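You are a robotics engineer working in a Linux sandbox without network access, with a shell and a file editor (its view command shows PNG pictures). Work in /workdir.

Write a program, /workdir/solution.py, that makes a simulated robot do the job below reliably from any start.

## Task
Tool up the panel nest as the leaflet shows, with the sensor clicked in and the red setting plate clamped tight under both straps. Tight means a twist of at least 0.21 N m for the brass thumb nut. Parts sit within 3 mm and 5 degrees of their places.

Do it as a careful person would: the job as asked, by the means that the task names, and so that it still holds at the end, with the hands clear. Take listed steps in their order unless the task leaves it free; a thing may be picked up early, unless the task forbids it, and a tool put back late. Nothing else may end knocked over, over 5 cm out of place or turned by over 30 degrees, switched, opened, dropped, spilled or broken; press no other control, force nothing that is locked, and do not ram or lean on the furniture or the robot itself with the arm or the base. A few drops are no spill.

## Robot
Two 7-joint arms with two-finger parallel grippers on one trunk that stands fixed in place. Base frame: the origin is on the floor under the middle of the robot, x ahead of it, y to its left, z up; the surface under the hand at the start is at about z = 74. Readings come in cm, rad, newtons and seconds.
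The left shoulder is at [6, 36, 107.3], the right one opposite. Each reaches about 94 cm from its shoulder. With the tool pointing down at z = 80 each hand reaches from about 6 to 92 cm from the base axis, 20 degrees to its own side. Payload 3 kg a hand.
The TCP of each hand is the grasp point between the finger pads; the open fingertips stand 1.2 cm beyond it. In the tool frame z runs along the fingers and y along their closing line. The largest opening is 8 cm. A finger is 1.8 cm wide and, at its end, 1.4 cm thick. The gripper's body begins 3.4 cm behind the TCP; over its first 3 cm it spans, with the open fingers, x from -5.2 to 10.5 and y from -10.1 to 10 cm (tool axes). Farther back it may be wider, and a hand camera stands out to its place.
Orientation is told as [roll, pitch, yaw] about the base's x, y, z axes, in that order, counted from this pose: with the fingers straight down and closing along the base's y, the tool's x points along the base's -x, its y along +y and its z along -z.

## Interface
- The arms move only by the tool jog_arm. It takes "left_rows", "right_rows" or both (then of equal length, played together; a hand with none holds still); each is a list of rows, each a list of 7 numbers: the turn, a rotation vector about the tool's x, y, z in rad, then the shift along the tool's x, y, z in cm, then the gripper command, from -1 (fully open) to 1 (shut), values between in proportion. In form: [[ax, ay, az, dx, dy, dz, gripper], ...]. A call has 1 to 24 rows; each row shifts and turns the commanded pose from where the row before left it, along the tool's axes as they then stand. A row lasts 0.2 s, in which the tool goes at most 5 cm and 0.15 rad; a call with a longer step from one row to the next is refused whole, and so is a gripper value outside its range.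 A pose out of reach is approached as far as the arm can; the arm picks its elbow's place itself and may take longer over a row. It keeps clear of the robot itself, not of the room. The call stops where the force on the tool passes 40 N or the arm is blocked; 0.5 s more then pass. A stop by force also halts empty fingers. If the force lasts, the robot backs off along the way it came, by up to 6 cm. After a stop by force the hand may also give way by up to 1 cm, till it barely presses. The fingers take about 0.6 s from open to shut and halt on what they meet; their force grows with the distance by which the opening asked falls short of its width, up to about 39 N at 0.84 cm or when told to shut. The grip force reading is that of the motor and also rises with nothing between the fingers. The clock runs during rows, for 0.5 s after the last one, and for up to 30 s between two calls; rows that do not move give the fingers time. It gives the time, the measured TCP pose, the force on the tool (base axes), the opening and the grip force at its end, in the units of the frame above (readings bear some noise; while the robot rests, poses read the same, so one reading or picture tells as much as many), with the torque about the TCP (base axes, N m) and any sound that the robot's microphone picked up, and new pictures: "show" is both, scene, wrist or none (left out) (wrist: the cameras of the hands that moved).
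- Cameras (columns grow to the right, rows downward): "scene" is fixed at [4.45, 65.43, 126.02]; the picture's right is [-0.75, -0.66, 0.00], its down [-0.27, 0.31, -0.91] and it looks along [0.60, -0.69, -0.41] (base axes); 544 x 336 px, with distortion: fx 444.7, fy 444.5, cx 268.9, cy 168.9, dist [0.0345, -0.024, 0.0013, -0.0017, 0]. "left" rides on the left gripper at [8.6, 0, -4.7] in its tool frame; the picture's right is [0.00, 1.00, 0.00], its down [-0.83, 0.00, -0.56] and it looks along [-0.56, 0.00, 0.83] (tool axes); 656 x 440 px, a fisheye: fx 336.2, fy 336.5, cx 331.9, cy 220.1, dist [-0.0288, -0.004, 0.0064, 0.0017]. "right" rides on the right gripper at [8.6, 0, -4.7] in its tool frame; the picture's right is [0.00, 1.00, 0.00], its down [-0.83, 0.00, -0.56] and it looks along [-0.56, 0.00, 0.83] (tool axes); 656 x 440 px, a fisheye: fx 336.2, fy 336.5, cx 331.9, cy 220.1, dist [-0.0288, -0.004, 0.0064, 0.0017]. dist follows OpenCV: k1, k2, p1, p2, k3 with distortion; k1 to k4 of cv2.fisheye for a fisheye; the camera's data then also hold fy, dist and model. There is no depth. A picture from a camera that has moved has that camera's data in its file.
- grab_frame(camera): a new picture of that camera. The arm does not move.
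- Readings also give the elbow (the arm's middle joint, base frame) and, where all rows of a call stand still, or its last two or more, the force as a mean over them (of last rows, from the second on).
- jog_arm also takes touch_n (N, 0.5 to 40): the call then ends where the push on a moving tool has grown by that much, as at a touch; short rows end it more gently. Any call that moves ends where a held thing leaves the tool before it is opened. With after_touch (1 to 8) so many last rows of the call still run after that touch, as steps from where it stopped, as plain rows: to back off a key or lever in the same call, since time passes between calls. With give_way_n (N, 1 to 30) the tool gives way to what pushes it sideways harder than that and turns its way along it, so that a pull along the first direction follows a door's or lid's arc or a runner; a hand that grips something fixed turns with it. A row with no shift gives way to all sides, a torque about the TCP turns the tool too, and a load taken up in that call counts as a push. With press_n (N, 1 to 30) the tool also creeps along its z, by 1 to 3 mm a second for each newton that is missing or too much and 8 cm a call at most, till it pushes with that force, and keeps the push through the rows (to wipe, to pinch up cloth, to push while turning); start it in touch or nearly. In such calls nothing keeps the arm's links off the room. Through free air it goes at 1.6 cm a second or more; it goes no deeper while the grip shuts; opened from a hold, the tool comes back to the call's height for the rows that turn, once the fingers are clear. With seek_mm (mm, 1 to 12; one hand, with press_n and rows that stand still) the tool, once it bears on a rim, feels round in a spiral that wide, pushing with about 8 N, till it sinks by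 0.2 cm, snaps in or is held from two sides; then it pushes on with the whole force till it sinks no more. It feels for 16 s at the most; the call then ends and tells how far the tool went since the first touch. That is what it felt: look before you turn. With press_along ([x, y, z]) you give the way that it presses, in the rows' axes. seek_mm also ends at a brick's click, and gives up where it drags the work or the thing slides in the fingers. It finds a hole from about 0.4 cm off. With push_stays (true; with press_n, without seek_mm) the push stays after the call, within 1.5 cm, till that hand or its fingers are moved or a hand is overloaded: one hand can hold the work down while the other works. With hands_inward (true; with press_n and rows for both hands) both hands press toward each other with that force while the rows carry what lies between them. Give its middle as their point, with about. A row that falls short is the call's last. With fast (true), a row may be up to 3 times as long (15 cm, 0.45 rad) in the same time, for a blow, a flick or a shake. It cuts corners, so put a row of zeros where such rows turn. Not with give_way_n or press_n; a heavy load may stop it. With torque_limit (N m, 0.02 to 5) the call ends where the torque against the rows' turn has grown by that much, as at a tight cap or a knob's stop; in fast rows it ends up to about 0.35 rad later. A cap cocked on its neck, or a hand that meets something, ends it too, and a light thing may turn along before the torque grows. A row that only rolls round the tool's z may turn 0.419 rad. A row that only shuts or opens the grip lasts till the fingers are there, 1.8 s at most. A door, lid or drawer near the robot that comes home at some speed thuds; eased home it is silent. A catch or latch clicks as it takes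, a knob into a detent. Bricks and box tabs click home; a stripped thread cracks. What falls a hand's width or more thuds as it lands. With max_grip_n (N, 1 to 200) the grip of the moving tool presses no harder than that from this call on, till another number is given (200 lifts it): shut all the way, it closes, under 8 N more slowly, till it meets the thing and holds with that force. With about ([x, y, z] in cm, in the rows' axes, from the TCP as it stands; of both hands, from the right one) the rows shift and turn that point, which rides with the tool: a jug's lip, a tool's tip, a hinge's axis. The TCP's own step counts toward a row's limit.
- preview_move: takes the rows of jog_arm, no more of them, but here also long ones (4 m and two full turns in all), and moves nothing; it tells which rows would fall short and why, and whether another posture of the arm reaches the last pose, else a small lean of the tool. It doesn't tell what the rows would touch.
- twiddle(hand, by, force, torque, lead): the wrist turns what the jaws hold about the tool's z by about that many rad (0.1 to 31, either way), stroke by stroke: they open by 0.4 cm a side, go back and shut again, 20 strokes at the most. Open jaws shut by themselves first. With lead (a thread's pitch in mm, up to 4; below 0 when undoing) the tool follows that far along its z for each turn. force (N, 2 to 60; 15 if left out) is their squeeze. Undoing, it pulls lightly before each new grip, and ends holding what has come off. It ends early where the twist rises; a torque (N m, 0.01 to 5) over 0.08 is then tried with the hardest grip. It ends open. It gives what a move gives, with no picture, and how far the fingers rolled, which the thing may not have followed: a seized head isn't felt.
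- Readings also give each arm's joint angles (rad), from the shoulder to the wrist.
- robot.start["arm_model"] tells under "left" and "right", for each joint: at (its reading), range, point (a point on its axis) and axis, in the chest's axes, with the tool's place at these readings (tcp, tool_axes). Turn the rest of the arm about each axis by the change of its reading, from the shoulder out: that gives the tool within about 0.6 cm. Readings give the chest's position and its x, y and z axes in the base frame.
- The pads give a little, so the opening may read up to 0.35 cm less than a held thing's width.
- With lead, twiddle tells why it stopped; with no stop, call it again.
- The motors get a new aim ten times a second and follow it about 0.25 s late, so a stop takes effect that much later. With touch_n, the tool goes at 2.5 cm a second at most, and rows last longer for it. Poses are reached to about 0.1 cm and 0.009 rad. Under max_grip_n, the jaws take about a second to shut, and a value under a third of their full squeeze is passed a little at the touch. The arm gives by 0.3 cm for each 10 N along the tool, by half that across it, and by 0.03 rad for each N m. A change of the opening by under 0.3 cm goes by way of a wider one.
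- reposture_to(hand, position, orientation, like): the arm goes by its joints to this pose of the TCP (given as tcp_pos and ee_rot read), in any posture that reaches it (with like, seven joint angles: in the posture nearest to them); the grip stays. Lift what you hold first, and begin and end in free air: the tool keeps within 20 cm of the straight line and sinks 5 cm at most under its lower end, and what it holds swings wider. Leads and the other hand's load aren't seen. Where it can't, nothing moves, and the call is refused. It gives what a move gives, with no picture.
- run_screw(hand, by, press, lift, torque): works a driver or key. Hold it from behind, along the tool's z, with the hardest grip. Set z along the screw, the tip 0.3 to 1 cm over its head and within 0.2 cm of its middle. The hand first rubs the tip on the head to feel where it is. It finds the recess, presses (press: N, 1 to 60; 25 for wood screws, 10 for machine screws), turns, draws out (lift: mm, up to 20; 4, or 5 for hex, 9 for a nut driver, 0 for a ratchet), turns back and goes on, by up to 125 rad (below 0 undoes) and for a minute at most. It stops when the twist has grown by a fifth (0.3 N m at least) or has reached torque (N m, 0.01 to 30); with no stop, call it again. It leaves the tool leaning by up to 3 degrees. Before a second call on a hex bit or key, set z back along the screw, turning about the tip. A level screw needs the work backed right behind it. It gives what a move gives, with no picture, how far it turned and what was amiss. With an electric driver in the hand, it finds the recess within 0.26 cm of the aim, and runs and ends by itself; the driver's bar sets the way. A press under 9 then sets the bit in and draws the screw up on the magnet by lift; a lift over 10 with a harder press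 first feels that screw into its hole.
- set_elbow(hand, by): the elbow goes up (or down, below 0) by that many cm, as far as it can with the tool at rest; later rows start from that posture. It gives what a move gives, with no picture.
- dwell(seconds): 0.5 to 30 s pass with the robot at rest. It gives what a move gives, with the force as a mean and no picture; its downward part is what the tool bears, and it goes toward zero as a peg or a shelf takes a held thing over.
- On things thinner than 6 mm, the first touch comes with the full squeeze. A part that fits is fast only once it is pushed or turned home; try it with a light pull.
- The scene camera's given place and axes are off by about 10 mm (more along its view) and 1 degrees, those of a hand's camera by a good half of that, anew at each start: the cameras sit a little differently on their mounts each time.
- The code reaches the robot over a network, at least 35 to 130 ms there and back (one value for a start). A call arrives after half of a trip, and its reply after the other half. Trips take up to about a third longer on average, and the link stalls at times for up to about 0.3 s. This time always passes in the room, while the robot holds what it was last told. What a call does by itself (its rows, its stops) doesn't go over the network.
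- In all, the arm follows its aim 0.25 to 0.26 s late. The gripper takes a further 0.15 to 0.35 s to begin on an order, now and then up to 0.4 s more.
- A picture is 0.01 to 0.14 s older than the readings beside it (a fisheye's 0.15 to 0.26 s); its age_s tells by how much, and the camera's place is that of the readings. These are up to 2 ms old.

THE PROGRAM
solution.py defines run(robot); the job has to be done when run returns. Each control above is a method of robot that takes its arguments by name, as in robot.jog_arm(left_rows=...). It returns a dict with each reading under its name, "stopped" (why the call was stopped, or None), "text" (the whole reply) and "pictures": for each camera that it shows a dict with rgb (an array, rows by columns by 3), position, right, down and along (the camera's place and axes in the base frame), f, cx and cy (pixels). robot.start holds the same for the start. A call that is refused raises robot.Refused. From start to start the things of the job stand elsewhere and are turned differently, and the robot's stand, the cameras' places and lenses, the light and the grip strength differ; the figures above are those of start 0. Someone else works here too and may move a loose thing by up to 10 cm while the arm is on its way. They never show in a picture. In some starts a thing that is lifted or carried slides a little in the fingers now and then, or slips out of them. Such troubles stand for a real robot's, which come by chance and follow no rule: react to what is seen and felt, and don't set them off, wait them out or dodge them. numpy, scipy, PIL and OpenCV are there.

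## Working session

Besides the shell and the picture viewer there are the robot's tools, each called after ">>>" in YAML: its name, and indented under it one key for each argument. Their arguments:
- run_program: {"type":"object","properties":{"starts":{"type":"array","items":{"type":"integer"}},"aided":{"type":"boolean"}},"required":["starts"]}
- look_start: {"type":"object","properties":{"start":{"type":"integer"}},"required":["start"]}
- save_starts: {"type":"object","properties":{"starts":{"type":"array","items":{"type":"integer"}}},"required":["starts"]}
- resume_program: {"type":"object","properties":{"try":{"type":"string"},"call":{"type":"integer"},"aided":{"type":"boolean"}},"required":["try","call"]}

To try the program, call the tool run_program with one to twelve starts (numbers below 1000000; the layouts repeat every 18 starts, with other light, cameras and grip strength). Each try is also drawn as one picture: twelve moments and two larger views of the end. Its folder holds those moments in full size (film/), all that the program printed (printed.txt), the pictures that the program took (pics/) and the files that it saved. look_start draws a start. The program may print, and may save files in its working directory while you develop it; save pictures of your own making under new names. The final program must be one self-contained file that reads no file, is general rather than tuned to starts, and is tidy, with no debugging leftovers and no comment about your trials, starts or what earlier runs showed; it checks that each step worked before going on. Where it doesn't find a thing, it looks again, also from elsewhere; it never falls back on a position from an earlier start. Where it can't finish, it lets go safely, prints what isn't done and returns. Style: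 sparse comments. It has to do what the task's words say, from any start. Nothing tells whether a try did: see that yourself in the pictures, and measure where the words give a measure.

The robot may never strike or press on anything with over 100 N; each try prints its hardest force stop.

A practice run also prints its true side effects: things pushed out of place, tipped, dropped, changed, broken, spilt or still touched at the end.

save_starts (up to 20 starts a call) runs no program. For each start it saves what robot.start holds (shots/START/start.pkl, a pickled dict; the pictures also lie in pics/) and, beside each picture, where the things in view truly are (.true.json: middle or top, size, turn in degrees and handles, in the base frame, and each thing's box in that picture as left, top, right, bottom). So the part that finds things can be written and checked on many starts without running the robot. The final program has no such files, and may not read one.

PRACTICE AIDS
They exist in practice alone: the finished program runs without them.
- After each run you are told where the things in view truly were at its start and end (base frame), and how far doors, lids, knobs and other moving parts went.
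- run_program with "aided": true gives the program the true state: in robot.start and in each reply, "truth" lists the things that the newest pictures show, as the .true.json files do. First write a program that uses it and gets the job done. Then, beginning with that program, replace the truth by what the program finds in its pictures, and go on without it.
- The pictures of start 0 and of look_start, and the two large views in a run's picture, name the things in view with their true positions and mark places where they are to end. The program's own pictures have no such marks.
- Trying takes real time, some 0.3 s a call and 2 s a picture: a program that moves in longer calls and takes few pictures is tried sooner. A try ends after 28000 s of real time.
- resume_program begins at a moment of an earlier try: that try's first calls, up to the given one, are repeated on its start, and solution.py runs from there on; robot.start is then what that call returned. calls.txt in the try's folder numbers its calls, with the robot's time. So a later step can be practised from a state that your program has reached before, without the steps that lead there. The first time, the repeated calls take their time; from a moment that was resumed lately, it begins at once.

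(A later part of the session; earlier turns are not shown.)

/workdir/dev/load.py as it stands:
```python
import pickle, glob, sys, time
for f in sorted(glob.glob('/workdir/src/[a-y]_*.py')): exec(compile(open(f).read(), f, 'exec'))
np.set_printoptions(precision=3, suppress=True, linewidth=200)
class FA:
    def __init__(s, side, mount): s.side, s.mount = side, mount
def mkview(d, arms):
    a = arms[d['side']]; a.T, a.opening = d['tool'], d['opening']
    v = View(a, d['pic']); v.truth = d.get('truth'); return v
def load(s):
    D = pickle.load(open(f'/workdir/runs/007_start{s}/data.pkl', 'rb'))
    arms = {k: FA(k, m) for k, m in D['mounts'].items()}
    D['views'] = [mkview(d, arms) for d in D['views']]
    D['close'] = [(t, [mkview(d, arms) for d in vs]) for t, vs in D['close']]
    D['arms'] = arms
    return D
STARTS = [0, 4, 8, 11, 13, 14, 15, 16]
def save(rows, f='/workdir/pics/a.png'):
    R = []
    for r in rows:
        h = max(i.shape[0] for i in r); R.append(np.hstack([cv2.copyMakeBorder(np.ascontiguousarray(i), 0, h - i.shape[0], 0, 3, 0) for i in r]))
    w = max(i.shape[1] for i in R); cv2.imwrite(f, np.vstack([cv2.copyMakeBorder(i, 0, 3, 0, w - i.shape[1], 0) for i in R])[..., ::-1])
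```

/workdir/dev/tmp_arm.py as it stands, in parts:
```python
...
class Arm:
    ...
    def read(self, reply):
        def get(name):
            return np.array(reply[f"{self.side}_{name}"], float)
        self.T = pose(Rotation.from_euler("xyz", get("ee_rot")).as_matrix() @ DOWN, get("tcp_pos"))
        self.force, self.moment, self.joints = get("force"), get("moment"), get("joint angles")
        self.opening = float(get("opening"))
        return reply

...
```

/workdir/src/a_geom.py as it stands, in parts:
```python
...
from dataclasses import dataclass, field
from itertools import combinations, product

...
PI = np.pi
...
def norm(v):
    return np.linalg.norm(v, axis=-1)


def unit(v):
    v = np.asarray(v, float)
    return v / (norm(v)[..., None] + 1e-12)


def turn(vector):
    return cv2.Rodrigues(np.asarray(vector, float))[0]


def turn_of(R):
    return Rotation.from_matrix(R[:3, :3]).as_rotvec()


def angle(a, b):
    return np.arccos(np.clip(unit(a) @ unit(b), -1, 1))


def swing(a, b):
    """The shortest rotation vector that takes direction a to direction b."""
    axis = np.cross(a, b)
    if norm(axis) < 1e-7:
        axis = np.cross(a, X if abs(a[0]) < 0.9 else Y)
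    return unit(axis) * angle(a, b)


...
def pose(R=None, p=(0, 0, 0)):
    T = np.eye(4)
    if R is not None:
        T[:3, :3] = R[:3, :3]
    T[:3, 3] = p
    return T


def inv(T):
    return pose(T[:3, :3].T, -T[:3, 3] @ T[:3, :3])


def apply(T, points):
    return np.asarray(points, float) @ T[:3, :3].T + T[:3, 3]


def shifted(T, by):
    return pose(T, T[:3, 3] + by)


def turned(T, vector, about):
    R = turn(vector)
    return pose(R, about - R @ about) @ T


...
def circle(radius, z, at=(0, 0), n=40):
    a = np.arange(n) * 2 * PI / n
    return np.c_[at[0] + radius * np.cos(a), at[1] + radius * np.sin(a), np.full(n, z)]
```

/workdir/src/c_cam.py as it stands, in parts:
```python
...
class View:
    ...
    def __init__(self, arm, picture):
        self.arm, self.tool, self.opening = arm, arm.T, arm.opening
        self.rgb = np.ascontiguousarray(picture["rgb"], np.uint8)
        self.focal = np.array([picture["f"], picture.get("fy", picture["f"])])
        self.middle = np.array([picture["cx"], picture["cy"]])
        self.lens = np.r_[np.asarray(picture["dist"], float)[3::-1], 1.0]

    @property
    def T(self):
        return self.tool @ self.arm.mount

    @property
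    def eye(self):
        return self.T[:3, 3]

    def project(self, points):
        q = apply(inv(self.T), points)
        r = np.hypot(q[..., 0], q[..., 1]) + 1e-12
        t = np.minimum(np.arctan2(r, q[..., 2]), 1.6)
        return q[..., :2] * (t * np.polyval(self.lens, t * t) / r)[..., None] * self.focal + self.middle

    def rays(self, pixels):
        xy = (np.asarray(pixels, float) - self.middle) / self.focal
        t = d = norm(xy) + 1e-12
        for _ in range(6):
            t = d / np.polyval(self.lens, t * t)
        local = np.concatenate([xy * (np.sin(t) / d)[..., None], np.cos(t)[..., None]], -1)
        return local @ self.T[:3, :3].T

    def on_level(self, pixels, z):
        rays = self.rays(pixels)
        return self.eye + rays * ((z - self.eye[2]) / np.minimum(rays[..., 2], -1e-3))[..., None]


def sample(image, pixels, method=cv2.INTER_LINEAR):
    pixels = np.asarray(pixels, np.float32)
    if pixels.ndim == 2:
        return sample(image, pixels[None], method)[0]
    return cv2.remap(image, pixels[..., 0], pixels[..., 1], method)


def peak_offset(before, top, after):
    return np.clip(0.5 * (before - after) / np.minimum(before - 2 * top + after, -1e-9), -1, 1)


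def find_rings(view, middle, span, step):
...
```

View /workdir/pics/a.png

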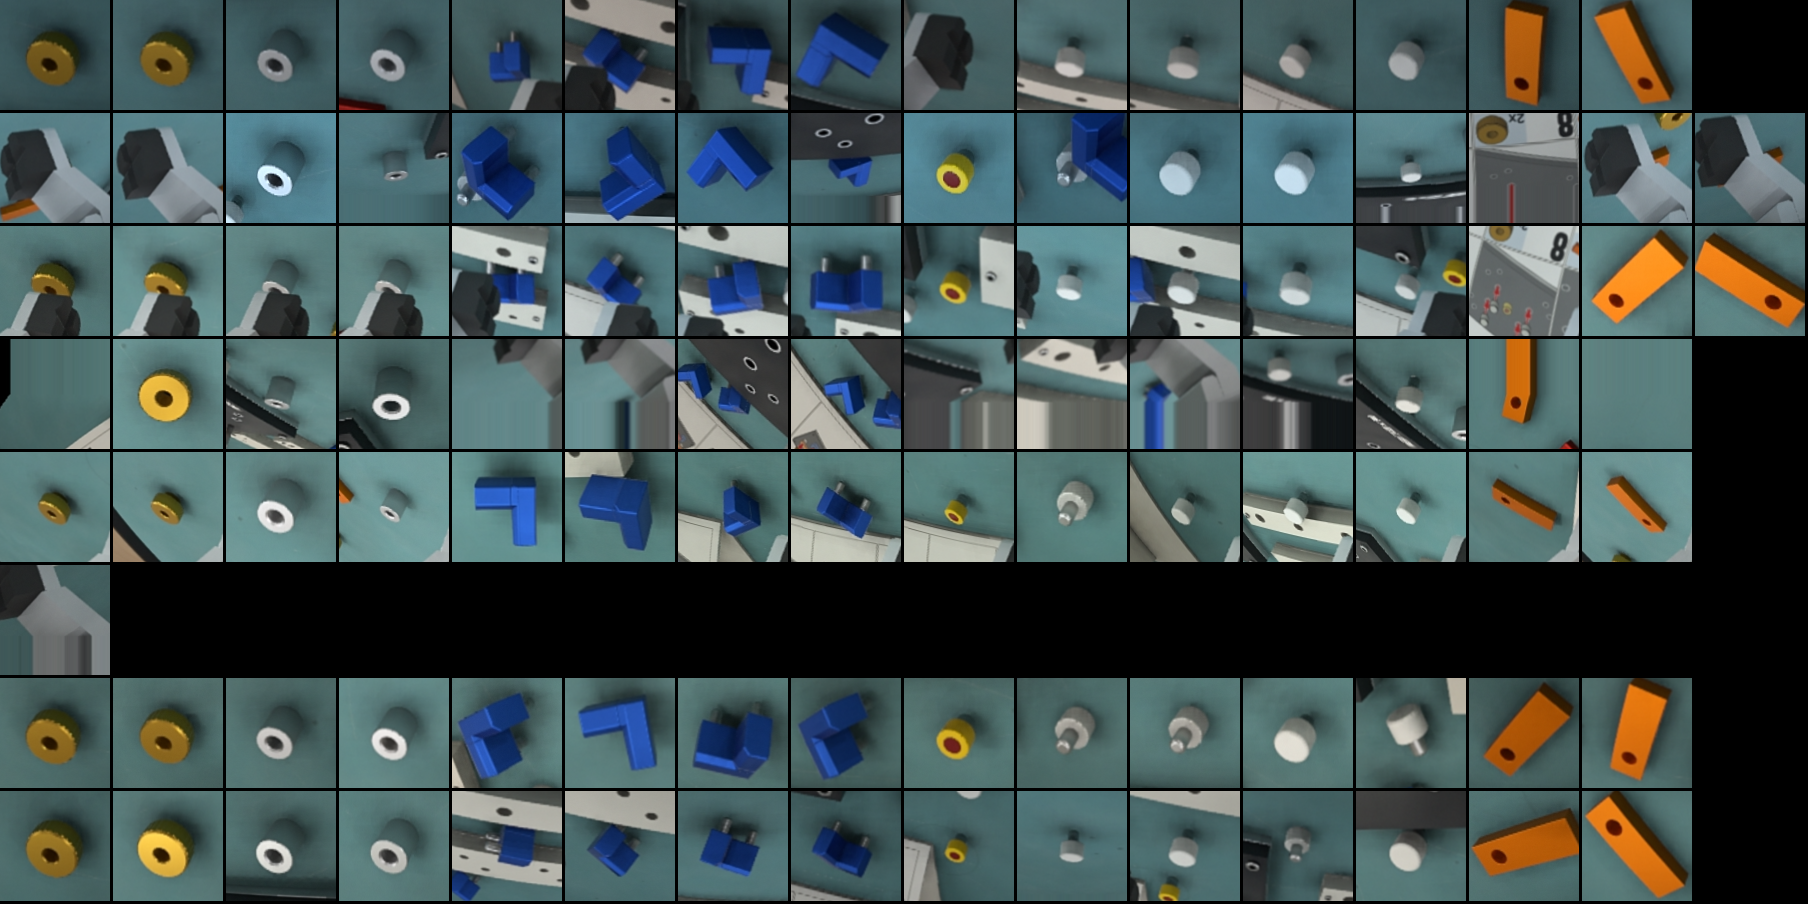

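```bash
cd /workdir; cat > src/b_parts.py <<'E'
class Solid:
    """A convex body. `tinted` says that it shows the colour by which its part is found."""

    def __init__(self, corners, tinted=True):
        self.corners, self.tinted = np.asarray(corners, float), tinted
        self.hull = ConvexHull(self.corners)
        self.planes = np.unique(self.hull.equations.round(5), axis=0)
        self.middle = (self.corners.min(0) + self.corners.max(0)) / 2
        self.radius = norm(self.corners - self.middle).max()

    def distance(self, points):
        return (points @ self.planes[:, :3].T + self.planes[:, 3]).max(-1)

    def entry(self, eye, rays):
        """The multiple of each ray at which it enters the body; infinite where it passes by."""
        rate = rays @ self.planes[:, :3].T
        at = -(self.planes[:, :3] @ eye + self.planes[:, 3]) / np.where(abs(rate) < 1e-9, 1e-9, rate)
        enter = np.where(rate <= -1e-9, at, 0).max(-1)
        return np.where(enter < np.where(rate > -1e-9, at, np.inf).min(-1), enter, np.inf)

    def edges(self, spacing):
        """Rows of: a point on an edge, the edge's direction, the normals of its two faces."""
        faces, normals = self.hull.simplices, self.hull.equations[:, :3]
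        rows = []
        for i, neighbours in enumerate(self.hull.neighbors):
            for k, j in enumerate(neighbours):
                if i < j and normals[i] @ normals[j] < 0.9999:
                    a, b = self.corners[np.delete(faces[i], k)]
                    n = max(1, int(norm(b - a) / spacing))
                    rows += [(a + (b - a) * (m + 0.5) / n, unit(b - a), normals[i], normals[j]) for m in range(n)]
        return np.array(rows)

    def skin(self, spacing):
        """Points spread over the surface."""
        points = [self.corners]
        for a, b, c in self.corners[self.hull.simplices]:
            n = int(2 * max(norm(a - b), norm(b - c), norm(c - a)) / spacing) + 1
            points.append([a + ((b - a) * i + (c - a) * j) / n for i in range(n + 1) for j in range(n + 1 - i)])
        points = np.vstack(points)
        thinned = points[np.unique((points / spacing).round(), axis=0, return_index=True)[1]]
        return np.vstack([thinned, self.edges(spacing)[:, 0]])


def box(xs, ys, zs, tinted=True):
    return Solid(list(product(xs, ys, zs)), tinted)


def rod(radius, z0, z1, at=(0, 0), bevel=0.0, tinted=True):
    rings = {(radius - bevel, z0), (radius, z0 + bevel), (radius, z1 - bevel), (radius - bevel, z1)}
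    return Solid(np.vstack([circle(r, z, at, 36 if radius > 0.6 else 16) for r, z in sorted(rings)]), tinted)


TINTED, PLAIN, BORE = range(3)


@dataclass(eq=False)
class Kind:
    """A sort of thing. Its frame has z up and its origin on the face on which it is seated."""
    name: str
    colour: str
    solids: list
    rests: list = field(default_factory=lambda: [-Z])  # which way is down when it lies loose
    bores: list = field(default_factory=list)  # dark discs round the z axis: radius, z, facing
    round: bool = False
    spacing: float = 0.15

    def __post_init__(self):
        edges = [solid.edges(self.spacing) for solid in self.solids]
        self.edges = np.vstack(edges)
        self.sorts = np.concatenate([np.full(len(e), TINTED if s.tinted else PLAIN)
                                     for e, s in zip(edges, self.solids)])
        self.corners = np.vstack([solid.corners for solid in self.solids])
        self.middle = np.mean([solid.middle for solid in self.solids if solid.tinted], 0)
        self.radius = norm(self.corners - self.middle).max()

    def entry(self, eye, rays):
        return np.min([solid.entry(eye, rays) for solid in self.solids], 0)

    def outline(self, eye):
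        """The contour seen from `eye`: its points, their outward directions and their sorts."""
        points, along, first, second = self.edges.transpose(1, 0, 2)
        sight = points - eye
        rim = ((first * sight).sum(1) < 0) != ((second * sight).sum(1) < 0)
        out = unit(np.cross(along[rim], sight[rim]))
        out *= np.sign((out * (first + second)[rim]).sum(1))[:, None]
        points, sorts = points[rim], self.sorts[rim]
        for radius, z, facing in self.bores:
            if facing * unit(eye - z * Z)[2] > 0.3:
                points = np.vstack([points, circle(radius, z + 0.01 * facing, n=20)])
                out, sorts = np.vstack([out, circle(1, 0, n=20)]), np.r_[sorts, [BORE] * 20]
        shown = np.ones(len(points), bool)
        for solid in self.solids:
            entry = solid.entry(eye, points + 0.03 * out - eye)
            alike = sorts == (TINTED if solid.tinted else PLAIN)
            shown &= np.where(alike, np.isinf(entry), entry > 1)
        return points[shown], out[shown], sorts[shown]

    def resting(self, R, over, level):
        """Its pose with orientation R, its middle above `over` and its lowest point on `level`."""
        p = np.r_[over[:2] - (R @ self.middle)[:2], level - (self.corners @ R[2]).min()]
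        return pose(R, p)


@dataclass(eq=False)
class Thing:
    kind: Kind
    T: np.ndarray
    score: float = 1.0

    @property
    def middle(self):
        return apply(self.T, self.kind.middle)

    @property
    def tilt(self):
        return angle(self.T[:3, 2], Z)


# ---------------------------------------------------------------- the parts and the nest

LEG = np.array([(x, y, z) for x, z in ((0, 0), (1, 0), (1, 2.1), (0.3, 2.1), (0, 1.8)) for y in (-2, 1)])
DOWELS = (0.5, -1.2), (-1.2, 0.5)

SENSOR = Kind("sensor", "yellow", [rod(0.8, 0, 1.0, bevel=0.04), rod(0.45, -1.0, 0, bevel=0.08, tinted=False)],
              [-Z, Z, X], [(0.44, 1.0, 1)], round=True)
SHOE = Kind("lifter shoe", "pale", [rod(0.85, 0, 1.3, bevel=0.06), rod(0.35, -1.0, 0, bevel=0.08, tinted=False)],
            [-Z, Z, X], round=True)
LOCATOR = Kind("corner locator", "blue",
               [Solid(LEG), Solid(LEG[:, [1, 0, 2]])] + [rod(0.25, -0.9, 0, at, 0.06, False) for at in DOWELS],
               [unit([0.332, 0.332, -0.883]), X, Y, unit([-1, -1, 0]), Z, -Z])
PLATE = Kind("setting plate", "red", [box((-4.5, 4.5), (-6, 6), (0, 0.8)), rod(0.55, 0.8, 1.9, tinted=False),
                                      rod(1.2, 1.9, 3.3, bevel=0.15, tinted=False)], spacing=0.3)
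RISER = Kind("clamp riser", "pale", [rod(1.0, 2.05, 2.1), rod(0.99, 0, 2.05, tinted=False)],
             [-Z, X], [(0.47, 2.1, 1), (0.47, 0, -1)], round=True)
STRAP = Kind("strap clamp", "orange", [box((-1.1, 4.9), (-1, 1), (0, 1))],
             [-Z, Y], [(0.5, 1, 1), (0.5, 0, -1)], spacing=0.2)
NUT = Kind("thumb nut", "yellow", [rod(1.4, 0.6, 1.8, bevel=0.08), rod(0.8, 0, 0.6)],
           [-Z, Z, X, unit([1, 0, -1])], [(0.42, 1.8, 1), (0.42, 0, -1)], round=True)
KINDS = SENSOR, SHOE, LOCATOR, PLATE, RISER, STRAP, NUT

NEST_HEIGHT, STUD_AT, STUD_TOP = 2.0, 9.5, 4.6
NEST_HOLES = np.array([(0, 0, 0)] + [(a * x, b * y, 0) for x, y in ((2.0, 3.4), (3.43, 6.62), (5.12, 4.93))
                                     for a, b in product((1, -1), repeat=2)])
NEST = Kind("nest", "dark", [box((-7.5, 7.5), (-12, 12), (-NEST_HEIGHT, 0))] +
            [rod(0.5, 0, 0.35, at) for at in product((-6.5, 6.5), (-11, 11))], spacing=2)
STUD = Kind("stud", "pale", [rod(0.4, 0, STUD_TOP)])
RACKS = Kind("racks", "pale", [box((-3.95, -1.05), (16.4, 40.5), (-NEST_HEIGHT, -0.5)),
                               box((3.6, 8.5), (15.8, 41.1), (-NEST_HEIGHT, -0.5))], spacing=2)
LEAFLET = Kind("leaflet", "pale", [Solid([(x, y, z) for x, z in ((0, 0), (13.6, 24.6), (0.3, 0)) for y in (-20, 20)]),
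                                   Solid([(x, y, z) for x, z in ((0.6, 0), (13, 22.5), (19, 0)) for y in (-19.5, 19.5)])],
               spacing=1)


E
cat > src/d_fit.py <<'E'
# ---------------------------------------------------------------- finding things in pictures

def ramp(value, zero, one):
    return np.clip((value - zero) / (one - zero), 0, 1)


def balanced(rgb):
    """The picture with its colours scaled so that the bench mat always looks the same."""
    rgb = cv2.GaussianBlur(rgb.astype(np.float32), (0, 0), 0.6) + 1
    r, g, b = rgb[::4, ::4].reshape(-1, 3).T
    mat = (g > 1.18 * r) & (b > 1.1 * r) & (b < 1.3 * g) & (g > 40)
    seen = np.median(np.c_[r, g, b][mat], 0) if mat.sum() > 200 else np.array([85, 118, 118])
    return rgb * (np.array([0.72, 1, 1]) / seen).astype(np.float32)


def tint_map(image, colour):
    """How well each pixel shows the colour, from 0 to 1."""
    r, g, b = image.transpose(2, 0, 1)
    if colour == "blue":
        return ramp(b / g, 1.25, 1.6) * ramp(b - r, 0.12, 0.25)
    if colour == "pale":
        return ramp(r / g, 0.8, 0.9) * ramp(np.minimum(r, b), 0.75, 0.95) * ramp(abs(r / b - 1), 0.45, 0.3)
    warm = ramp(b / np.maximum(r, g), 0.7, 0.5) * ramp(np.maximum(r, g) - b, 0.08, 0.18)
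    hue = (g - b) / np.maximum(r - b, 0.01)
    if colour == "red":
        return warm * ramp(hue, 0.25, 0.15)
    if colour == "orange":
        return warm * ramp(hue, 0.2, 0.3) * ramp(hue, 0.66, 0.6)
    return warm * ramp(hue, 0.56, 0.62)


def contour(thing, view, others):
    """The unhidden contour of a thing in a view: points, outward steps, sorts, pixels, pixel normals."""
    points, out, sorts = thing.kind.outline(apply(inv(thing.T), view.eye))
    points, out = apply(thing.T, points), out @ thing.T[:3, :3].T
    pixels = view.project(points)
    shown = sample(view.free, pixels, cv2.INTER_NEAREST) > 0
    sight = unit(thing.middle - view.eye)
    for other in others:
        if norm(np.cross(other.middle - view.eye, sight)) < other.kind.radius + thing.kind.radius:
            shown &= other.kind.entry(apply(inv(other.T), view.eye), (points - view.eye) @ other.T[:3, :3]) > 0.97
    points, out, sorts, pixels = points[shown], out[shown], sorts[shown], pixels[shown]
    along = np.where((sorts == BORE)[:, None], np.cross(out, thing.T[:3, 2]), unit(np.cross(out, points - view.eye)))
    normals = unit(view.project(points + 0.01 * along) - pixels)[:, ::-1] * (1, -1)
    normals *= np.sign((normals * (view.project(points + 0.01 * out) - pixels)).sum(1))[:, None]
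    return points, sorts, pixels, normals


def seek_edges(thing, view, others, reach):
    """Looks across the contour, `reach` cm to either side, for the picture's edges.

    Gives the contour's points, each one's pixel shift per cm of motion, the edge's offset in pixels,
    its strength, and how much the picture could tell there.
    """
    points, sorts, pixels, normals = contour(thing, view, others)
    if not len(points):
        return np.zeros((0, 3)), np.zeros((0, 3)), *np.zeros((3, 0))
    width = max(2.0, reach * view.focal[0] / norm(thing.middle - view.eye))
    steps = np.arange(-int(width) - 3, int(width) + 4.0)
    line = pixels[:, None] + normals[:, None] * steps[:, None]
    colour = thing.kind.colour
    rgb, tint, telling = sample(view.image, line), sample(view.tint(colour), line), sample(view.telling(colour), line)
    change = rgb[:, 3:-1] - rgb[:, 1:-3]
    slope = np.where((sorts == BORE)[:, None], np.maximum(change.sum(-1), 0) / 1.7, norm(change))
    fitting = np.where((sorts == TINTED)[:, None], tint[:, :-4] * (1 - tint[:, 4:] * (0.5 + 0.5 * telling[:, 4:])), 1)
    crest = (slope[:, 1:-1] >= slope[:, :-2]) & (slope[:, 1:-1] > slope[:, 2:])
    strength = (slope / (slope + 0.1) * np.minimum(1, 1.6 * fitting))[:, 1:-1] * crest * (slope[:, 1:-1] > 0.06)
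    n, best = np.arange(len(points)), (strength * np.exp(-0.5 * (steps[3:-3] / width) ** 2)).argmax(1)
    offsets = steps[3:-3][best] + peak_offset(slope[n, best], slope[n, best + 1], slope[n, best + 2])
    rates = ((view.project(points[:, None] + 0.01 * np.eye(3)) - pixels[:, None]) * normals[:, None]).sum(-1) / 0.01
    worth = np.choose(sorts, [0.3 + 0.7 * telling[:, len(steps) // 2 + 2], 0.3, 0.7])
    return points, rates, offsets, strength[n, best], worth


def refine(thing, views, others, reaches=(0.4, 0.3, 0.2, 0.15, 0.1, 0.1, 0.07), freedoms=None):
    """Moves the thing's model onto the edges in the views. `freedoms` are the allowed twists about its middle."""
    freedoms = np.eye(6) if freedoms is None else np.asarray(freedoms)
    thing = Thing(thing.kind, thing.T, 0.0)
    for reach in reaches:
        found = [seek_edges(thing, view, others, reach) for view in views]
        points, rates, offsets, strength, worth = map(np.concatenate, zip(*found))
        if (strength * worth).sum() < 5:
            return thing
        J = np.c_[rates, np.cross(points - thing.middle, rates)] @ freedoms.T
        scale = np.maximum(0.5, 0.3 * reach * norm(rates))
        step = np.zeros(len(freedoms))
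        for loosening in (3, 1.5, 1):
            weights = strength ** 2 * worth / (1 + ((offsets - J @ step) / (loosening * scale)) ** 2)
            step = np.linalg.solve((J.T * weights) @ J + 40 * np.eye(len(step)), (J.T * weights) @ offsets)
        twist = step @ freedoms
        thing.T = shifted(turned(thing.T, twist[3:], thing.middle), twist[:3])
    thing.score = agreement(thing, views, others)
    return thing


def agreement(thing, views, others):
    """The share of the thing's contour that the views confirm."""
    found = [seek_edges(thing, view, others, 0.07) for view in views]
    _, rates, offsets, strength, worth = map(np.concatenate, zip(*found))
    near = np.exp(-0.5 * (offsets / np.maximum(0.9, 0.05 * norm(rates))) ** 2)
    return (near * ramp(strength, 0.1, 0.55) * worth).sum() / (worth.sum() + 3)


def resting_poses(kind, over, level):
    for down in kind.rests:
        R = turn(swing(down, -Z))
        yaws = [0] if kind.round and abs(down[2]) > 0.99 else np.arange(24) * PI / 12
        for yaw in yaws:
            yield kind.resting(turn(Z * yaw) @ R, over, level)


def slide_to_colour(thing, views, others):
    """Slides the model on its level to where its contour best encloses its colour."""
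    span = 0.35 * thing.kind.radius + 0.2
    shifts = np.array([(x, y, 0) for x, y in product(np.linspace(-span, span, 9), repeat=2)])
    total, count = np.zeros(len(shifts)), 10
    for view in views:
        _, sorts, pixels, normals = contour(thing, view, others)
        if not (sorts == TINTED).any():
            continue
        gap = normals[sorts == TINTED] * max(1.5, 0.2 * span * view.focal[0] / norm(thing.middle - view.eye))
        pixels = pixels[sorts == TINTED] + (view.project(thing.middle + shifts) - view.project(thing.middle))[:, None]
        tint, telling = view.tint(thing.kind.colour), view.telling(thing.kind.colour)
        total += ((sample(tint, pixels - gap) - sample(tint, pixels + gap)) * sample(telling, pixels + gap)).sum(1)
        count += len(gap)
    return Thing(thing.kind, shifted(thing.T, shifts[total.argmax()]), total.max() / count)


def recognise(colour, spot, level, views, others):
    """The part of that colour, in whatever way it lies, that best explains what is seen at the spot."""
    fits = []
    for kind in (kind for kind in KINDS if kind.colour == colour):
        guesses = sorted((slide_to_colour(Thing(kind, T), views[:3], others)
                          for T in resting_poses(kind, spot, level)), key=lambda guess: -guess.score)
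        kept = []
        for guess in guesses:
            if guess.score > max(0.12, 0.6 * guesses[0].score) and len(kept) < 7 and \
                    all(norm(turn_of(inv(guess.T) @ other.T)) > 0.7 for other in kept):
                kept.append(guess)
        fits += [refine(guess, views, others, np.array([4, 3, 2, 1.5, 1, 1, 0.7]) * max(0.1, 0.03 * kind.radius))
                 for guess in kept]
    return max(fits, key=lambda fit: fit.score, default=None)


E
python3 - <<'E'
import re
s=open('/workdir/src/c_cam.py').read()
s=s.replace('''        self.lens = np.r_[np.asarray(picture["dist"], float)[3::-1], 1.0]

    @property
    def T(self):
        return self.tool @ self.arm.mount

    @property
    def eye(self):
        return self.T[:3, 3]
''','''        self.lens = np.r_[np.asarray(picture["dist"], float)[3::-1], 1.0]
        self.fixtures, self.tints, self.tellings = [], {}, {}

    @property
    def T(self):
        return self.tool @ self.arm.mount

    @property
    def eye(self):
        return self.T[:3, 3]

    @cached_property
    def image(self):
        return balanced(self.rgb)

    @cached_property
    def free(self):
        """1 where neither the hand itself nor the lens's rim hides the room."""
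        rows, columns = np.indices(self.rgb.shape[:2])
        mask = (np.hypot(columns - self.middle[0], rows - self.middle[1]) < 0.53 * self.rgb.shape[1]).astype(np.uint8)
        mask[[0, -1]] = mask[:, [0, -1]] = 0
        for solid in fingers(self.opening):
            self.blank(mask, apply(self.tool, solid.corners))
        return cv2.erode(mask, np.ones((5, 5))).astype(np.float32)

    def blank(self, mask, points):
        points = points[unit(points - self.eye) @ self.T[:3, 2] > 0.2]
        if len(points) > 2:
            cv2.fillConvexPoly(mask, cv2.convexHull(self.project(points).round().astype(np.int32)), 0)

    def tint(self, colour):
        if colour not in self.tints:
            self.tints[colour] = tint_map(self.image, colour)
        return self.tints[colour]

    def telling(self, colour):
        """1 where that colour would mean a part, 0 where a fixture or the hand may show it."""
        pale = colour == "pale"
        if pale not in self.tellings:
            mask = np.ones(self.rgb.shape[:2], np.uint8)
            for fixture in self.fixtures:
                if fixture.kind is LEAFLET or pale and fixture.kind.colour == "pale":
                    for piece in fixture.kind.slices:
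                        self.blank(mask, apply(fixture.T, piece))
            self.tellings[pale] = cv2.erode(mask, np.ones((5, 5))) * self.free
        return self.tellings[pale]
''')
open('/workdir/src/c_cam.py','w').write(s)
s=open('/workdir/src/a_geom.py').read()
s=s.replace("from itertools","from functools import cached_property, lru_cache\nfrom itertools")
open('/workdir/src/a_geom.py','w').write(s)
s=open('/workdir/src/b_parts.py').read()
s=s.replace('''    def entry(self, eye, rays):
        return np.min(''','''    @cached_property
    def skin(self):
        return np.vstack([solid.skin(min(1.0, 2.5 * self.spacing)) for solid in self.solids])

    @cached_property
    def slices(self):
        """Patches of the surface, small enough to stay convex in a fisheye picture."""
        patches = []
        for points in (solid.skin(0.8) for solid in self.solids):
            for cell in np.unique((points / 6).round(), axis=0):
                patches.append(points[abs(points - 6 * cell).max(1) < 4])
        return patches

    def entry(self, eye, rays):
        return np.min(''')
s+='''def fingers(opening):
    """Both fingers in the tool's frame: pad, shank and root of each."""
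    sections = (((0.87, 0, 1.45, 1.2), (0.87, 0, 1.5, -0.52)),
                ((0.9, 0.95, 1.5, -0.52), (1.05, 1.75, 2.65, -2.3)),
                ((1.05, 1.1, 2.65, -2.3), (1.05, 1.1, 2.65, -3.4)))
    return [Solid([(s * x, side * (opening / 2 + y), z) for x, inner, outer, z in section
                   for s in (-1, 1) for y in (inner, outer)]) for side in (-1, 1) for section in sections]


'''
open('/workdir/src/b_parts.py','w').write(s)
E
cat >> dev/load.py <<'E'
NAMES={'gloss sensor':SENSOR,'lifter shoe':SHOE,'corner locator':LOCATOR,'setting plate':PLATE,'clamp riser':RISER,'strap clamp':STRAP,'brass thumb nut':NUT}
def centre(t):
    c=t.kind.corners; return apply(t.T,(c.min(0)+c.max(0))/2)
def draw(t,v,others=(),size=None,sc=3,at=None,text=None):
    u=v.project(t.middle if at is None else at); size=size or int(2.6*t.kind.radius*v.focal[0]/norm(t.middle-v.eye))+6
    if sc>20: sc=sc/size
    M=np.array([[sc,0,-(u[0]-size/2)*sc],[0,sc,-(u[1]-size/2)*sc]])
    im=cv2.warpAffine(v.rgb,M,(int(round(size*sc)),int(round(size*sc))),flags=cv2.INTER_CUBIC)
    _,sorts,px,_=contour(t,v,others)
    for s,p in zip(sorts,px@M[:,:2].T+M[:,2]):
        cv2.circle(im,(int(round(p[0])),int(round(p[1]))),1,[(255,0,0),(0,255,0),(255,0,255)][s],-1)
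    cv2.putText(im,text or '%.2f'%agreement(t,[v],others),(2,12),0,.45,(255,255,0),1)
    return im
def fixtures(N):
    return [Thing(NEST,N),Thing(RACKS,N)]+[Thing(STUD,N@pose(p=(0,s*STUD_AT,0))) for s in (1,-1)]
E
cat > dev/t1.py <<'E'
exec(open('dev/load.py').read())
ims=[]; res=[]
for s in STARTS:
    D=load(s); fx=fixtures(D['nest'])
    for t,vs in sorted(D['close'],key=lambda c:c[0]['name']):
        c=np.array(t['centre']); k=NAMES[t['name']]
        if not all(norm(v.eye-c)<24 and sample(v.free,v.project(c[None]))[0]>0 for v in vs): continue
        for v in vs: v.fixtures=fx
        t0=time.time()
        f=recognise(k.colour,c+[.2,-.2,0],74,vs,fx)
        if f is None: print(s,t['name'],'none'); continue
        print(s,t['name'],'' if f.kind is k else 'WRONG','%.2f'%f.score,(centre(f)-c).round(2),'tilt %.1f (%d)'%(np.degrees(f.tilt),t['tilt']),'%.1fs'%(time.time()-t0))
        res.append((s,t,f.T,f.score,f.kind.name))
        if s==15: ims+=[draw(f,v,fx,sc=220) for v in vs]
pickle.dump(res,open('dev/fits.pkl','wb'))
save([ims[i:i+8] for i in range(0,len(ims),8)])
E
python3 dev/t1.py | grep -v '^[48] '
```

```text
0 brass thumb nut  0.76 [ 0.02 -0.    0.  ] tilt 2.0 (0) 0.4s
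0 brass thumb nut  0.75 [ 0.08  0.03 -0.04] tilt 2.8 (0) 0.4s
0 clamp riser  0.78 [ 0.03 -0.01 -0.08] tilt 0.6 (0) 0.5s
0 clamp riser  0.57 [-0.1  -0.07 -0.13] tilt 2.9 (0) 0.2s
0 corner locator  0.64 [-0.21  0.03  0.24] tilt 27.6 (28) 0.4s
0 corner locator  0.59 [ 0.02 -0.01  0.12] tilt 31.3 (28) 0.5s
0 corner locator  0.62 [-0.01 -0.02  0.14] tilt 23.7 (28) 0.5s
0 lifter shoe  0.79 [-0.05 -0.04  0.02] tilt 7.3 (0) 0.2s
0 lifter shoe  0.75 [-0.03 -0.03  0.02] tilt 7.6 (0) 0.2s
0 lifter shoe  0.79 [ 0.02  0.06 -0.03] tilt 2.7 (0) 0.2s
0 lifter shoe  0.79 [ 0.03 -0.   -0.02] tilt 5.0 (0) 0.2s
0 setting plate  0.74 [ 0.05 -0.04  0.01] tilt 0.5 (0) 0.1s
0 strap clamp  0.71 [ 0.11  0.03 -0.01] tilt 0.7 (0) 0.2s
0 strap clamp  0.69 [ 0.04 -0.07  0.03] tilt 3.5 (0) 0.2sTraceback (most recent call last):
  File "/workdir/dev/t1.py", line 6, in <module>
    c=np.array(t['centre']); k=NAMES[t['name']]
                               ~~~~~^^^^^^^^^^^
KeyError: 'panel nest leaflet'
```

View /workdir/pics/a.png

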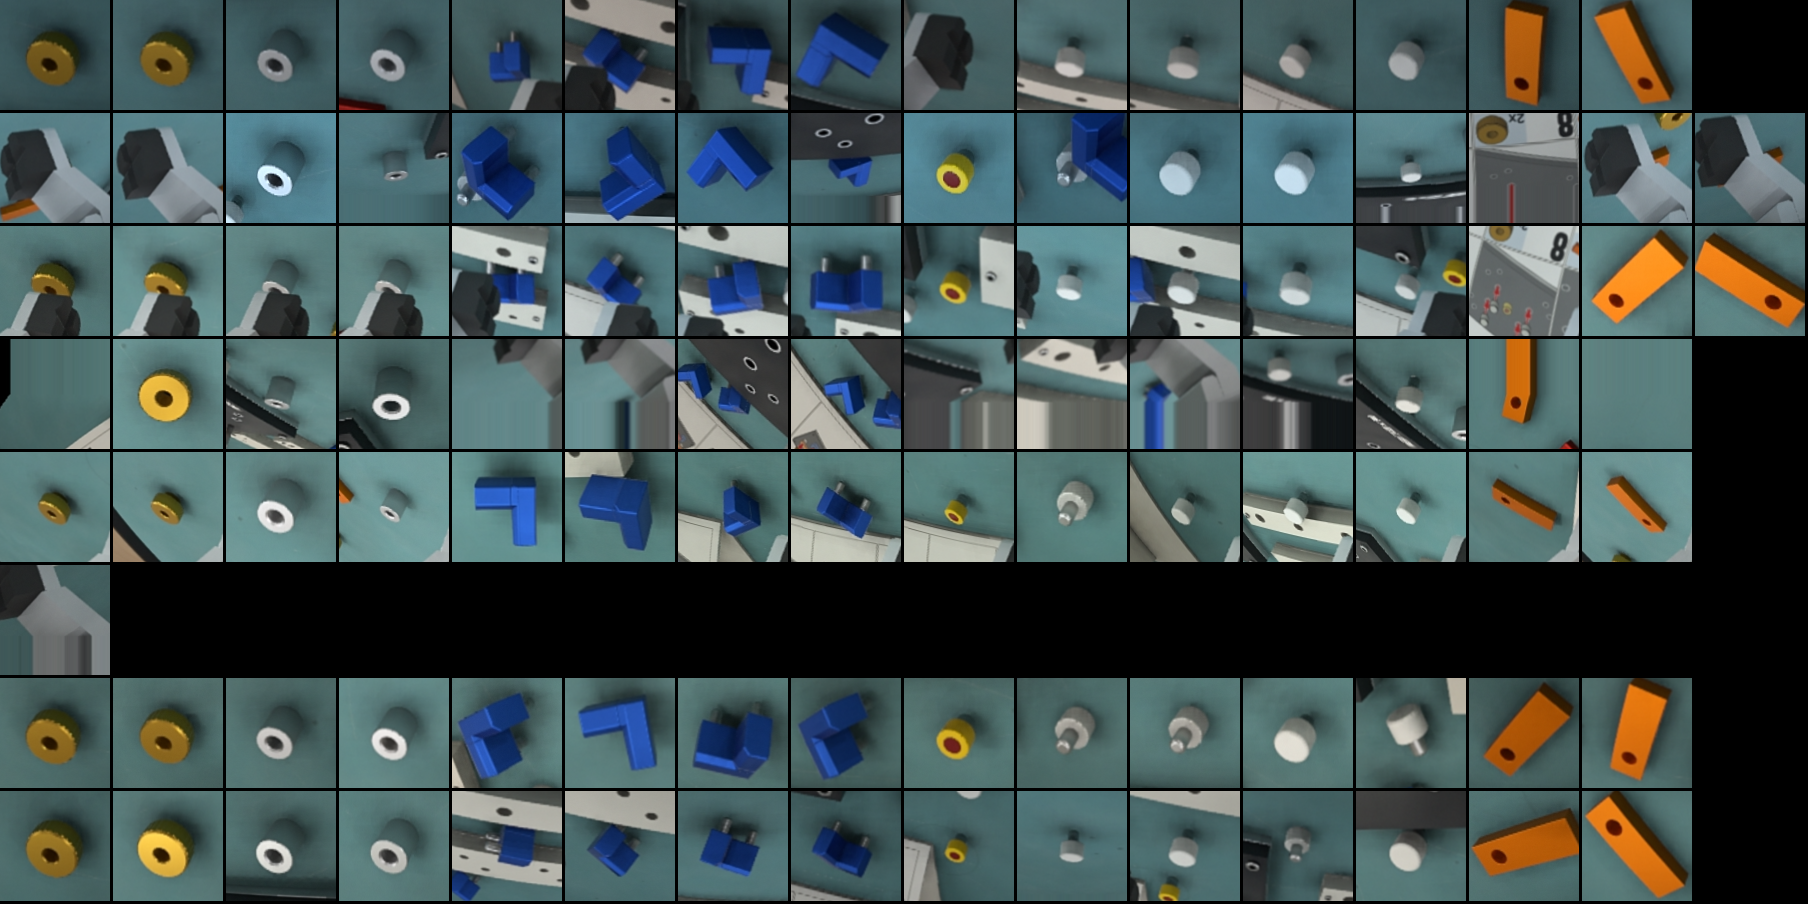

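```bash
cd /workdir; sed -i "s/        c=np.array(t\['centre'\]); k=NAMES/        if t['name'] not in NAMES: print('#',t); continue\n        c=np.array(t['centre']); k=NAMES/" dev/t1.py; python3 dev/t1.py | grep -E '^#|WRONG|none|^1[356] (cor|lif|glo)'
```

```text
# {'name': 'panel nest leaflet', 'centre': [96.8, -1.6, 87.3], 'size': [42.0, 19.3, 26.5], 'yaw': -85.0, 'tilt': 0, 'foot_top_z': [74.0, 100.5]}
# {'name': 'panel nest leaflet', 'centre': [88.2, 1.4, 87.3], 'size': [42.0, 19.3, 26.5], 'yaw': -91.0, 'tilt': 0, 'foot_top_z': [74.0, 100.5]}
13 corner locator  0.67 [ 0.12 -0.08 -0.07] tilt 28.2 (28) 0.3s
13 corner locator  0.71 [ 0.04 -0.08 -0.12] tilt 14.6 (11) 0.3s
13 lifter shoe  0.70 [ 0.01 -0.03 -0.08] tilt 176.5 (180) 0.3s
15 corner locator  0.65 [-0.03  0.09  0.22] tilt 30.6 (28) 0.4s
15 corner locator  0.54 [ 0.04  0.   -0.01] tilt 28.3 (28) 0.3s
15 corner locator  0.66 [-0.06 -0.06  0.03] tilt 27.8 (28) 0.4s
15 corner locator  0.65 [0.06 0.12 0.03] tilt 27.0 (28) 0.4s
15 gloss sensor  0.85 [-0.    0.04 -0.03] tilt 0.2 (0) 0.3s
15 lifter shoe  0.60 [ 0.01 -0.01 -0.03] tilt 176.7 (180) 0.3s
15 lifter shoe  0.55 [-0.04  0.05 -0.  ] tilt 177.6 (180) 0.3s
15 lifter shoe  0.66 [ 0.03  0.04 -0.06] tilt 1.7 (0) 0.2s
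15 lifter shoe  0.55 [-1.04 -0.2  -0.  ] tilt 88.4 (90) 0.3s
16 corner locator  0.57 [ 0.32  0.18 -0.12] tilt 87.2 (90) 0.4s
16 corner locator  0.65 [-0.06  0.03  0.15] tilt 31.1 (28) 0.4s
16 corner locator  0.72 [-0.03  0.04  0.12] tilt 31.6 (28) 0.4s
16 lifter shoe  0.79 [-0.02  0.02 -0.04] tilt 7.4 (0) 0.2s
16 lifter shoe  0.52 [-0.04 -0.07 -0.06] tilt 172.2 (180) 0.3s
16 lifter shoe  0.56 [-0.04  0.08 -0.06] tilt 2.4 (0) 0.3s
```

View /workdir/pics/a.png

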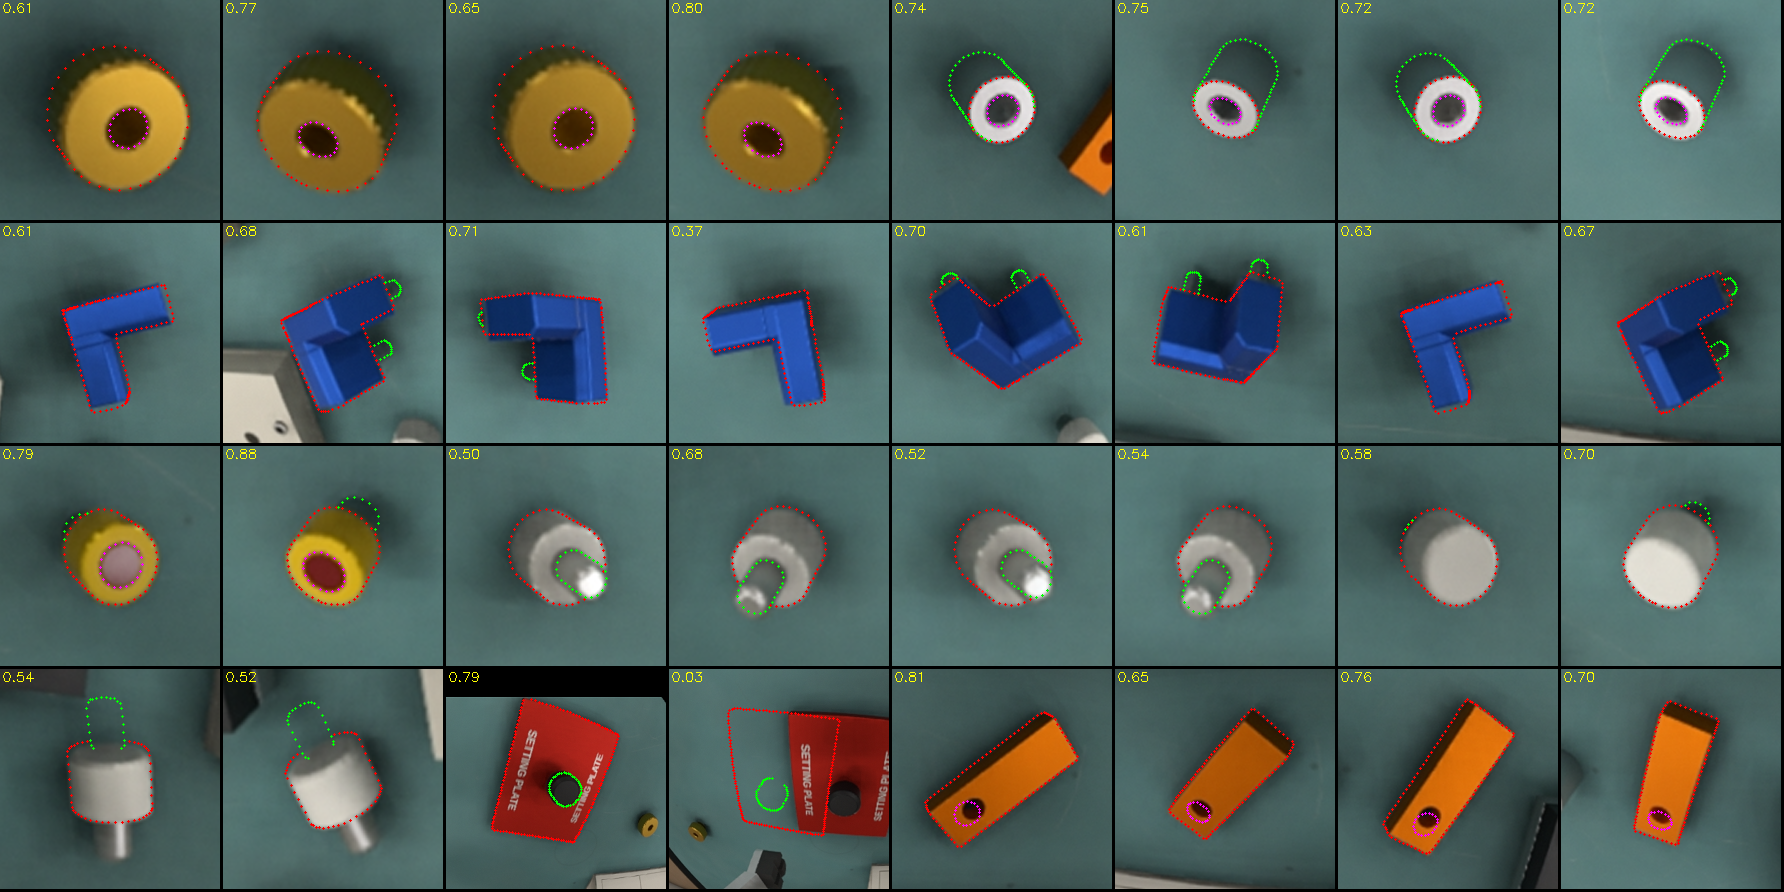

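```bash
cd /workdir; cat > dev/dims.py <<'E'
exec(open('dev/load.py').read())
res=pickle.load(open('dev/fits.pkl','rb')); DD={s:load(s) for s in STARTS}
def loc(t=1.0,L=2.0,h=2.1,cx=.3,cz=.3,pa=.5,pb=1.2,pr=.25,pl=.9):
    leg=np.array([(x,y,z) for x,z in ((0,0),(t,0),(t,h),(cx,h),(0,h-cz)) for y in (-L,t)])
    return Kind('corner locator','blue',[Solid(leg),Solid(leg[:,[1,0,2]])]+[rod(pr,-pl,0,at,.06,False) for at in ((pa,-pb),(-pb,pa))])
def shoe(r=.85,h=1.3,b=.06,pr=.35,pl=1.0,pb=.08): return Kind('lifter shoe','pale',[rod(r,0,h,bevel=b),rod(pr,-pl,0,bevel=pb,tinted=False)])
def sens(r=.8,h=1.0,pr=.45,pl=1.0,lr=.44,lz=1.0): return Kind('sensor','yellow',[rod(r,0,h,bevel=.04),rod(pr,-pl,0,bevel=.08,tinted=False)],bores=[(lr,max(h,lz),1)])
def plate(a=4.5,b=6,t=.8,sr=.55,k0=1.9,kr=1.2,k1=3.3,kb=.15): return Kind('setting plate','red',[box((-a,a),(-b,b),(0,t)),rod(sr,t,k0,tinted=False),rod(kr,k0,k1,bevel=kb,tinted=False)],spacing=.3)
def riser(r=1.0,h=2.1,br=.47,rr=.99): return Kind('clamp riser','pale',[rod(r,2.05,2.1),rod(rr,2.1-h,2.05,tinted=False)],bores=[(br,2.1,1)])
def strap(a=1.1,b=4.9,w=1.,h=1.,br=.5): return Kind('strap clamp','orange',[box((-a,b),(-w,w),(0,h))],bores=[(br,h,1)],spacing=.2)
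def nut(r=1.4,z0=.6,b=.08,cr=.8,br=.42): return Kind('thumb nut','yellow',[rod(r,z0,1.8,bevel=b),rod(cr,0,z0)],bores=[(br,1.8,1)])
import inspect
for mk in (strap,loc,shoe,sens,plate,riser,nut):
    P={k:v.default for k,v in inspect.signature(mk).parameters.items()}
    cases=[]
    for s,t,T,sc,name in res:
        if name==mk().name and sc>.55 and norm(centre(Thing(mk(),T))-t['centre'])<.45:
            vs=[v for tt,v in DD[s]['close'] if tt==t][0]; fx=fixtures(DD[s]['nest'])
            for v in vs: v.fixtures=fx
            cases.append([T,vs,fx])
    cases=cases[:10]
    def ev(P,keep=False):
        k=mk(**P); tot=0
        for c in cases:
            f=refine(Thing(k,c[0]),c[1],c[2],(.12,.1,.07)); tot+=f.score
            if keep: c[0]=f.T
        return tot/len(cases)
    best=b0=ev(P,True)
    for st in (.1,.05,.05,.025):
        for key in P:
            for d in (st,-st):
                Q={**P,key:P[key]+d}
                if Q[key]<0.01: continue
                e=ev(Q)
                if e>best+.001: P=Q; best=ev(P,True); break
    print(mk.__name__,len(cases),'%.3f -> %.3f'%(b0,best),{k:round(v,3) for k,v in P.items()},[round(float(np.degrees(Thing(None,c[0]).tilt)),1) for c in cases],flush=True)
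E
python3 dev/dims.py
```

```text
strap 8 0.730 -> 0.781 {'a': 1.0, 'b': 4.9, 'w': 0.975, 'h': 1.025, 'br': 0.575} [0.5, 1.5, 4.3, 2.2, 3.3, 3.5, 0.6, 4.3]
loc 10 0.648 -> 0.810 {'t': 1.125, 'L': 1.825, 'h': 1.95, 'cx': 0.45, 'cz': 0.225, 'pa': 0.4, 'pb': 1.2, 'pr': 0.2, 'pl': 0.875} [27.1, 29.2, 26.8, 27.8, 28.3, 27.5, 28.1, 28.4, 27.6, 27.2]
shoe 10 0.765 -> 0.886 {'r': 0.85, 'h': 1.15, 'b': 0.06, 'pr': 0.4, 'pl': 1.1, 'pb': 0.08} [2.0, 2.1, 1.7, 1.3, 1.2, 1.0, 1.9, 2.0, 2.1, 178.6]
sens 3 0.878 -> 0.897 {'r': 0.775, 'h': 1.025, 'pr': 0.5, 'pl': 1.0, 'lr': 0.44, 'lz': 0.95} [0.4, 0.8, 1.0]
plate 4 0.804 -> 0.840 {'a': 4.475, 'b': 6, 't': 0.7, 'sr': 0.75, 'k0': 1.9, 'kr': 1.025, 'k1': 3.35, 'kb': 0.15} [0.4, 0.5, 0.4, 0.3]
riser 10 0.737 -> 0.786 {'r': 0.975, 'h': 2.075, 'br': 0.52, 'rr': 0.99} [1.1, 1.0, 0.5, 1.2, 1.1, 0.4, 0.3, 0.1, 0.4, 0.6]
nut 8 0.746 -> 0.777 {'r': 1.4, 'z0': 0.65, 'b': 0.08, 'cr': 0.85, 'br': 0.445} [1.2, 2.1, 2.0, 1.2, 2.4, 1.4, 2.0, 2.8]
```

```bash
cd /workdir; python3 - <<'E'
s=open('src/b_parts.py').read()
a=s.index('LEG = '); b=s.index('KINDS = ')
s=s[:a]+'''LEG = np.array([(x, y, z) for x, z in ((0, 0), (1.2, 0), (1.2, 2), (0.4, 2), (0, 1.6)) for y in (-1.8, 1.2)])
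DOWELS = (0.6, -1.1), (-1.1, 0.6)

SENSOR = Kind("sensor", "yellow", [rod(0.8, 0, 1.0, bevel=0.06), rod(0.5, -1.0, 0, bevel=0.08, tinted=False)],
              [-Z, Z, X], [(0.44, 1.0, 1)], round=True)
SHOE = Kind("lifter shoe", "pale", [rod(0.85, 0, 1.2, bevel=0.08), rod(0.4, -1.1, 0, bevel=0.08, tinted=False)],
            [-Z, Z, X], round=True)
LOCATOR = Kind("corner locator", "blue",
               [Solid(LEG), Solid(LEG[:, [1, 0, 2]])] + [rod(0.29, -1.0, 0, at, 0.08, False) for at in DOWELS],
               [unit([0.332, 0.332, -0.883]), X, Y, unit([-1, -1, 0]), Z, -Z])
PLATE = Kind("setting plate", "red", [box((-4.5, 4.5), (-6, 6), (0, 0.8)), rod(0.6, 0.8, 1.9, tinted=False),
                                      rod(1.1, 1.9, 3.3, bevel=0.2, tinted=False)], spacing=0.3)
RISER = Kind("clamp riser", "pale", [rod(0.98, 2.05, 2.1), rod(1.0, 0, 2.02, tinted=False)],
             [-Z, X], [(0.5, 2.1, 1), (0.5, 0, -1)], round=True)
STRAP = Kind("strap clamp", "orange", [box((-1.1, 4.9), (-1, 1), (0, 1))],
             [-Z, Y], [(0.5, 1, 1), (0.5, 0, -1)], spacing=0.2)
NUT = Kind("thumb nut", "yellow", [rod(1.4, 0.6, 1.8, bevel=0.1), rod(0.8, 0, 0.6)],
           [-Z, Z, X, unit([1, 0, -1])], [(0.44, 1.8, 1), (0.44, 0, -1)], round=True)
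'''+s[b:]
a=s.index('LEAFLET = '); b=s.index('def fingers')
s=s[:a]+'''LEAFLET = Kind("leaflet", "pale",
               [Solid([(x, y, z) for x, z in side for y in (-half, half)]) for half, side in
                ((21, ((0, 0), (14.5, 26.5), (0.3, 0))), (20.5, ((0.6, 0), (13, 22.5), (19.3, 0))))], spacing=1)


'''+s[b:]
open('src/b_parts.py','w').write(s)
E
cat > dev/t2.py <<'E'
exec(open('dev/load.py').read())
S=pickle.load(open('runs/004_start0/shots.pkl','rb')); D=load(0)
V=[mkview(dict(side=s['side'],tool=pose(s['R'],s['p']),opening=8,pic=s['pic']),D['arms']) for s in S]
ims=[]
for col,c,idx in (('blue',[52.1,2,75.4],[17,18,19]),('orange',[60.5,-44.4,74.5],[13,14]),('yellow',[78.8,-21.2,74.9],[11,12]),('pale',[64.3,-27.8,75.1],[9,10]),('red',[74.4,-35.2,75],[15,16])):
    vs=[V[i] for i in idx]; f=recognise(col,np.array(c),74,vs,[]); print(f.score,centre(f),np.degrees(f.tilt))
    if col=='red': ims+=[draw(f,vs[1],sc=400,at=apply(f.T,[0,0,2]),size=90)]
    else: ims+=[draw(f,v,sc=400) for v in vs]
save([ims[:4],[ims[4],ims[6],ims[8],ims[9]]])
E
python3 dev/t2.py
```

```text
0.5812774463338084 [52.143  2.013 75.413] 25.068233712832065
0.7367095592982377 [ 60.663 -44.509  74.353] 4.231127440633388
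0.7889428869207249 [ 78.84  -21.167  74.913] 2.2958864172835467
0.7525246391959813 [ 64.304 -27.773  75.071] 0.4455342552256275
0.8713919183503256 [ 74.532 -35.222  75.661] 0.2712572642543239
```

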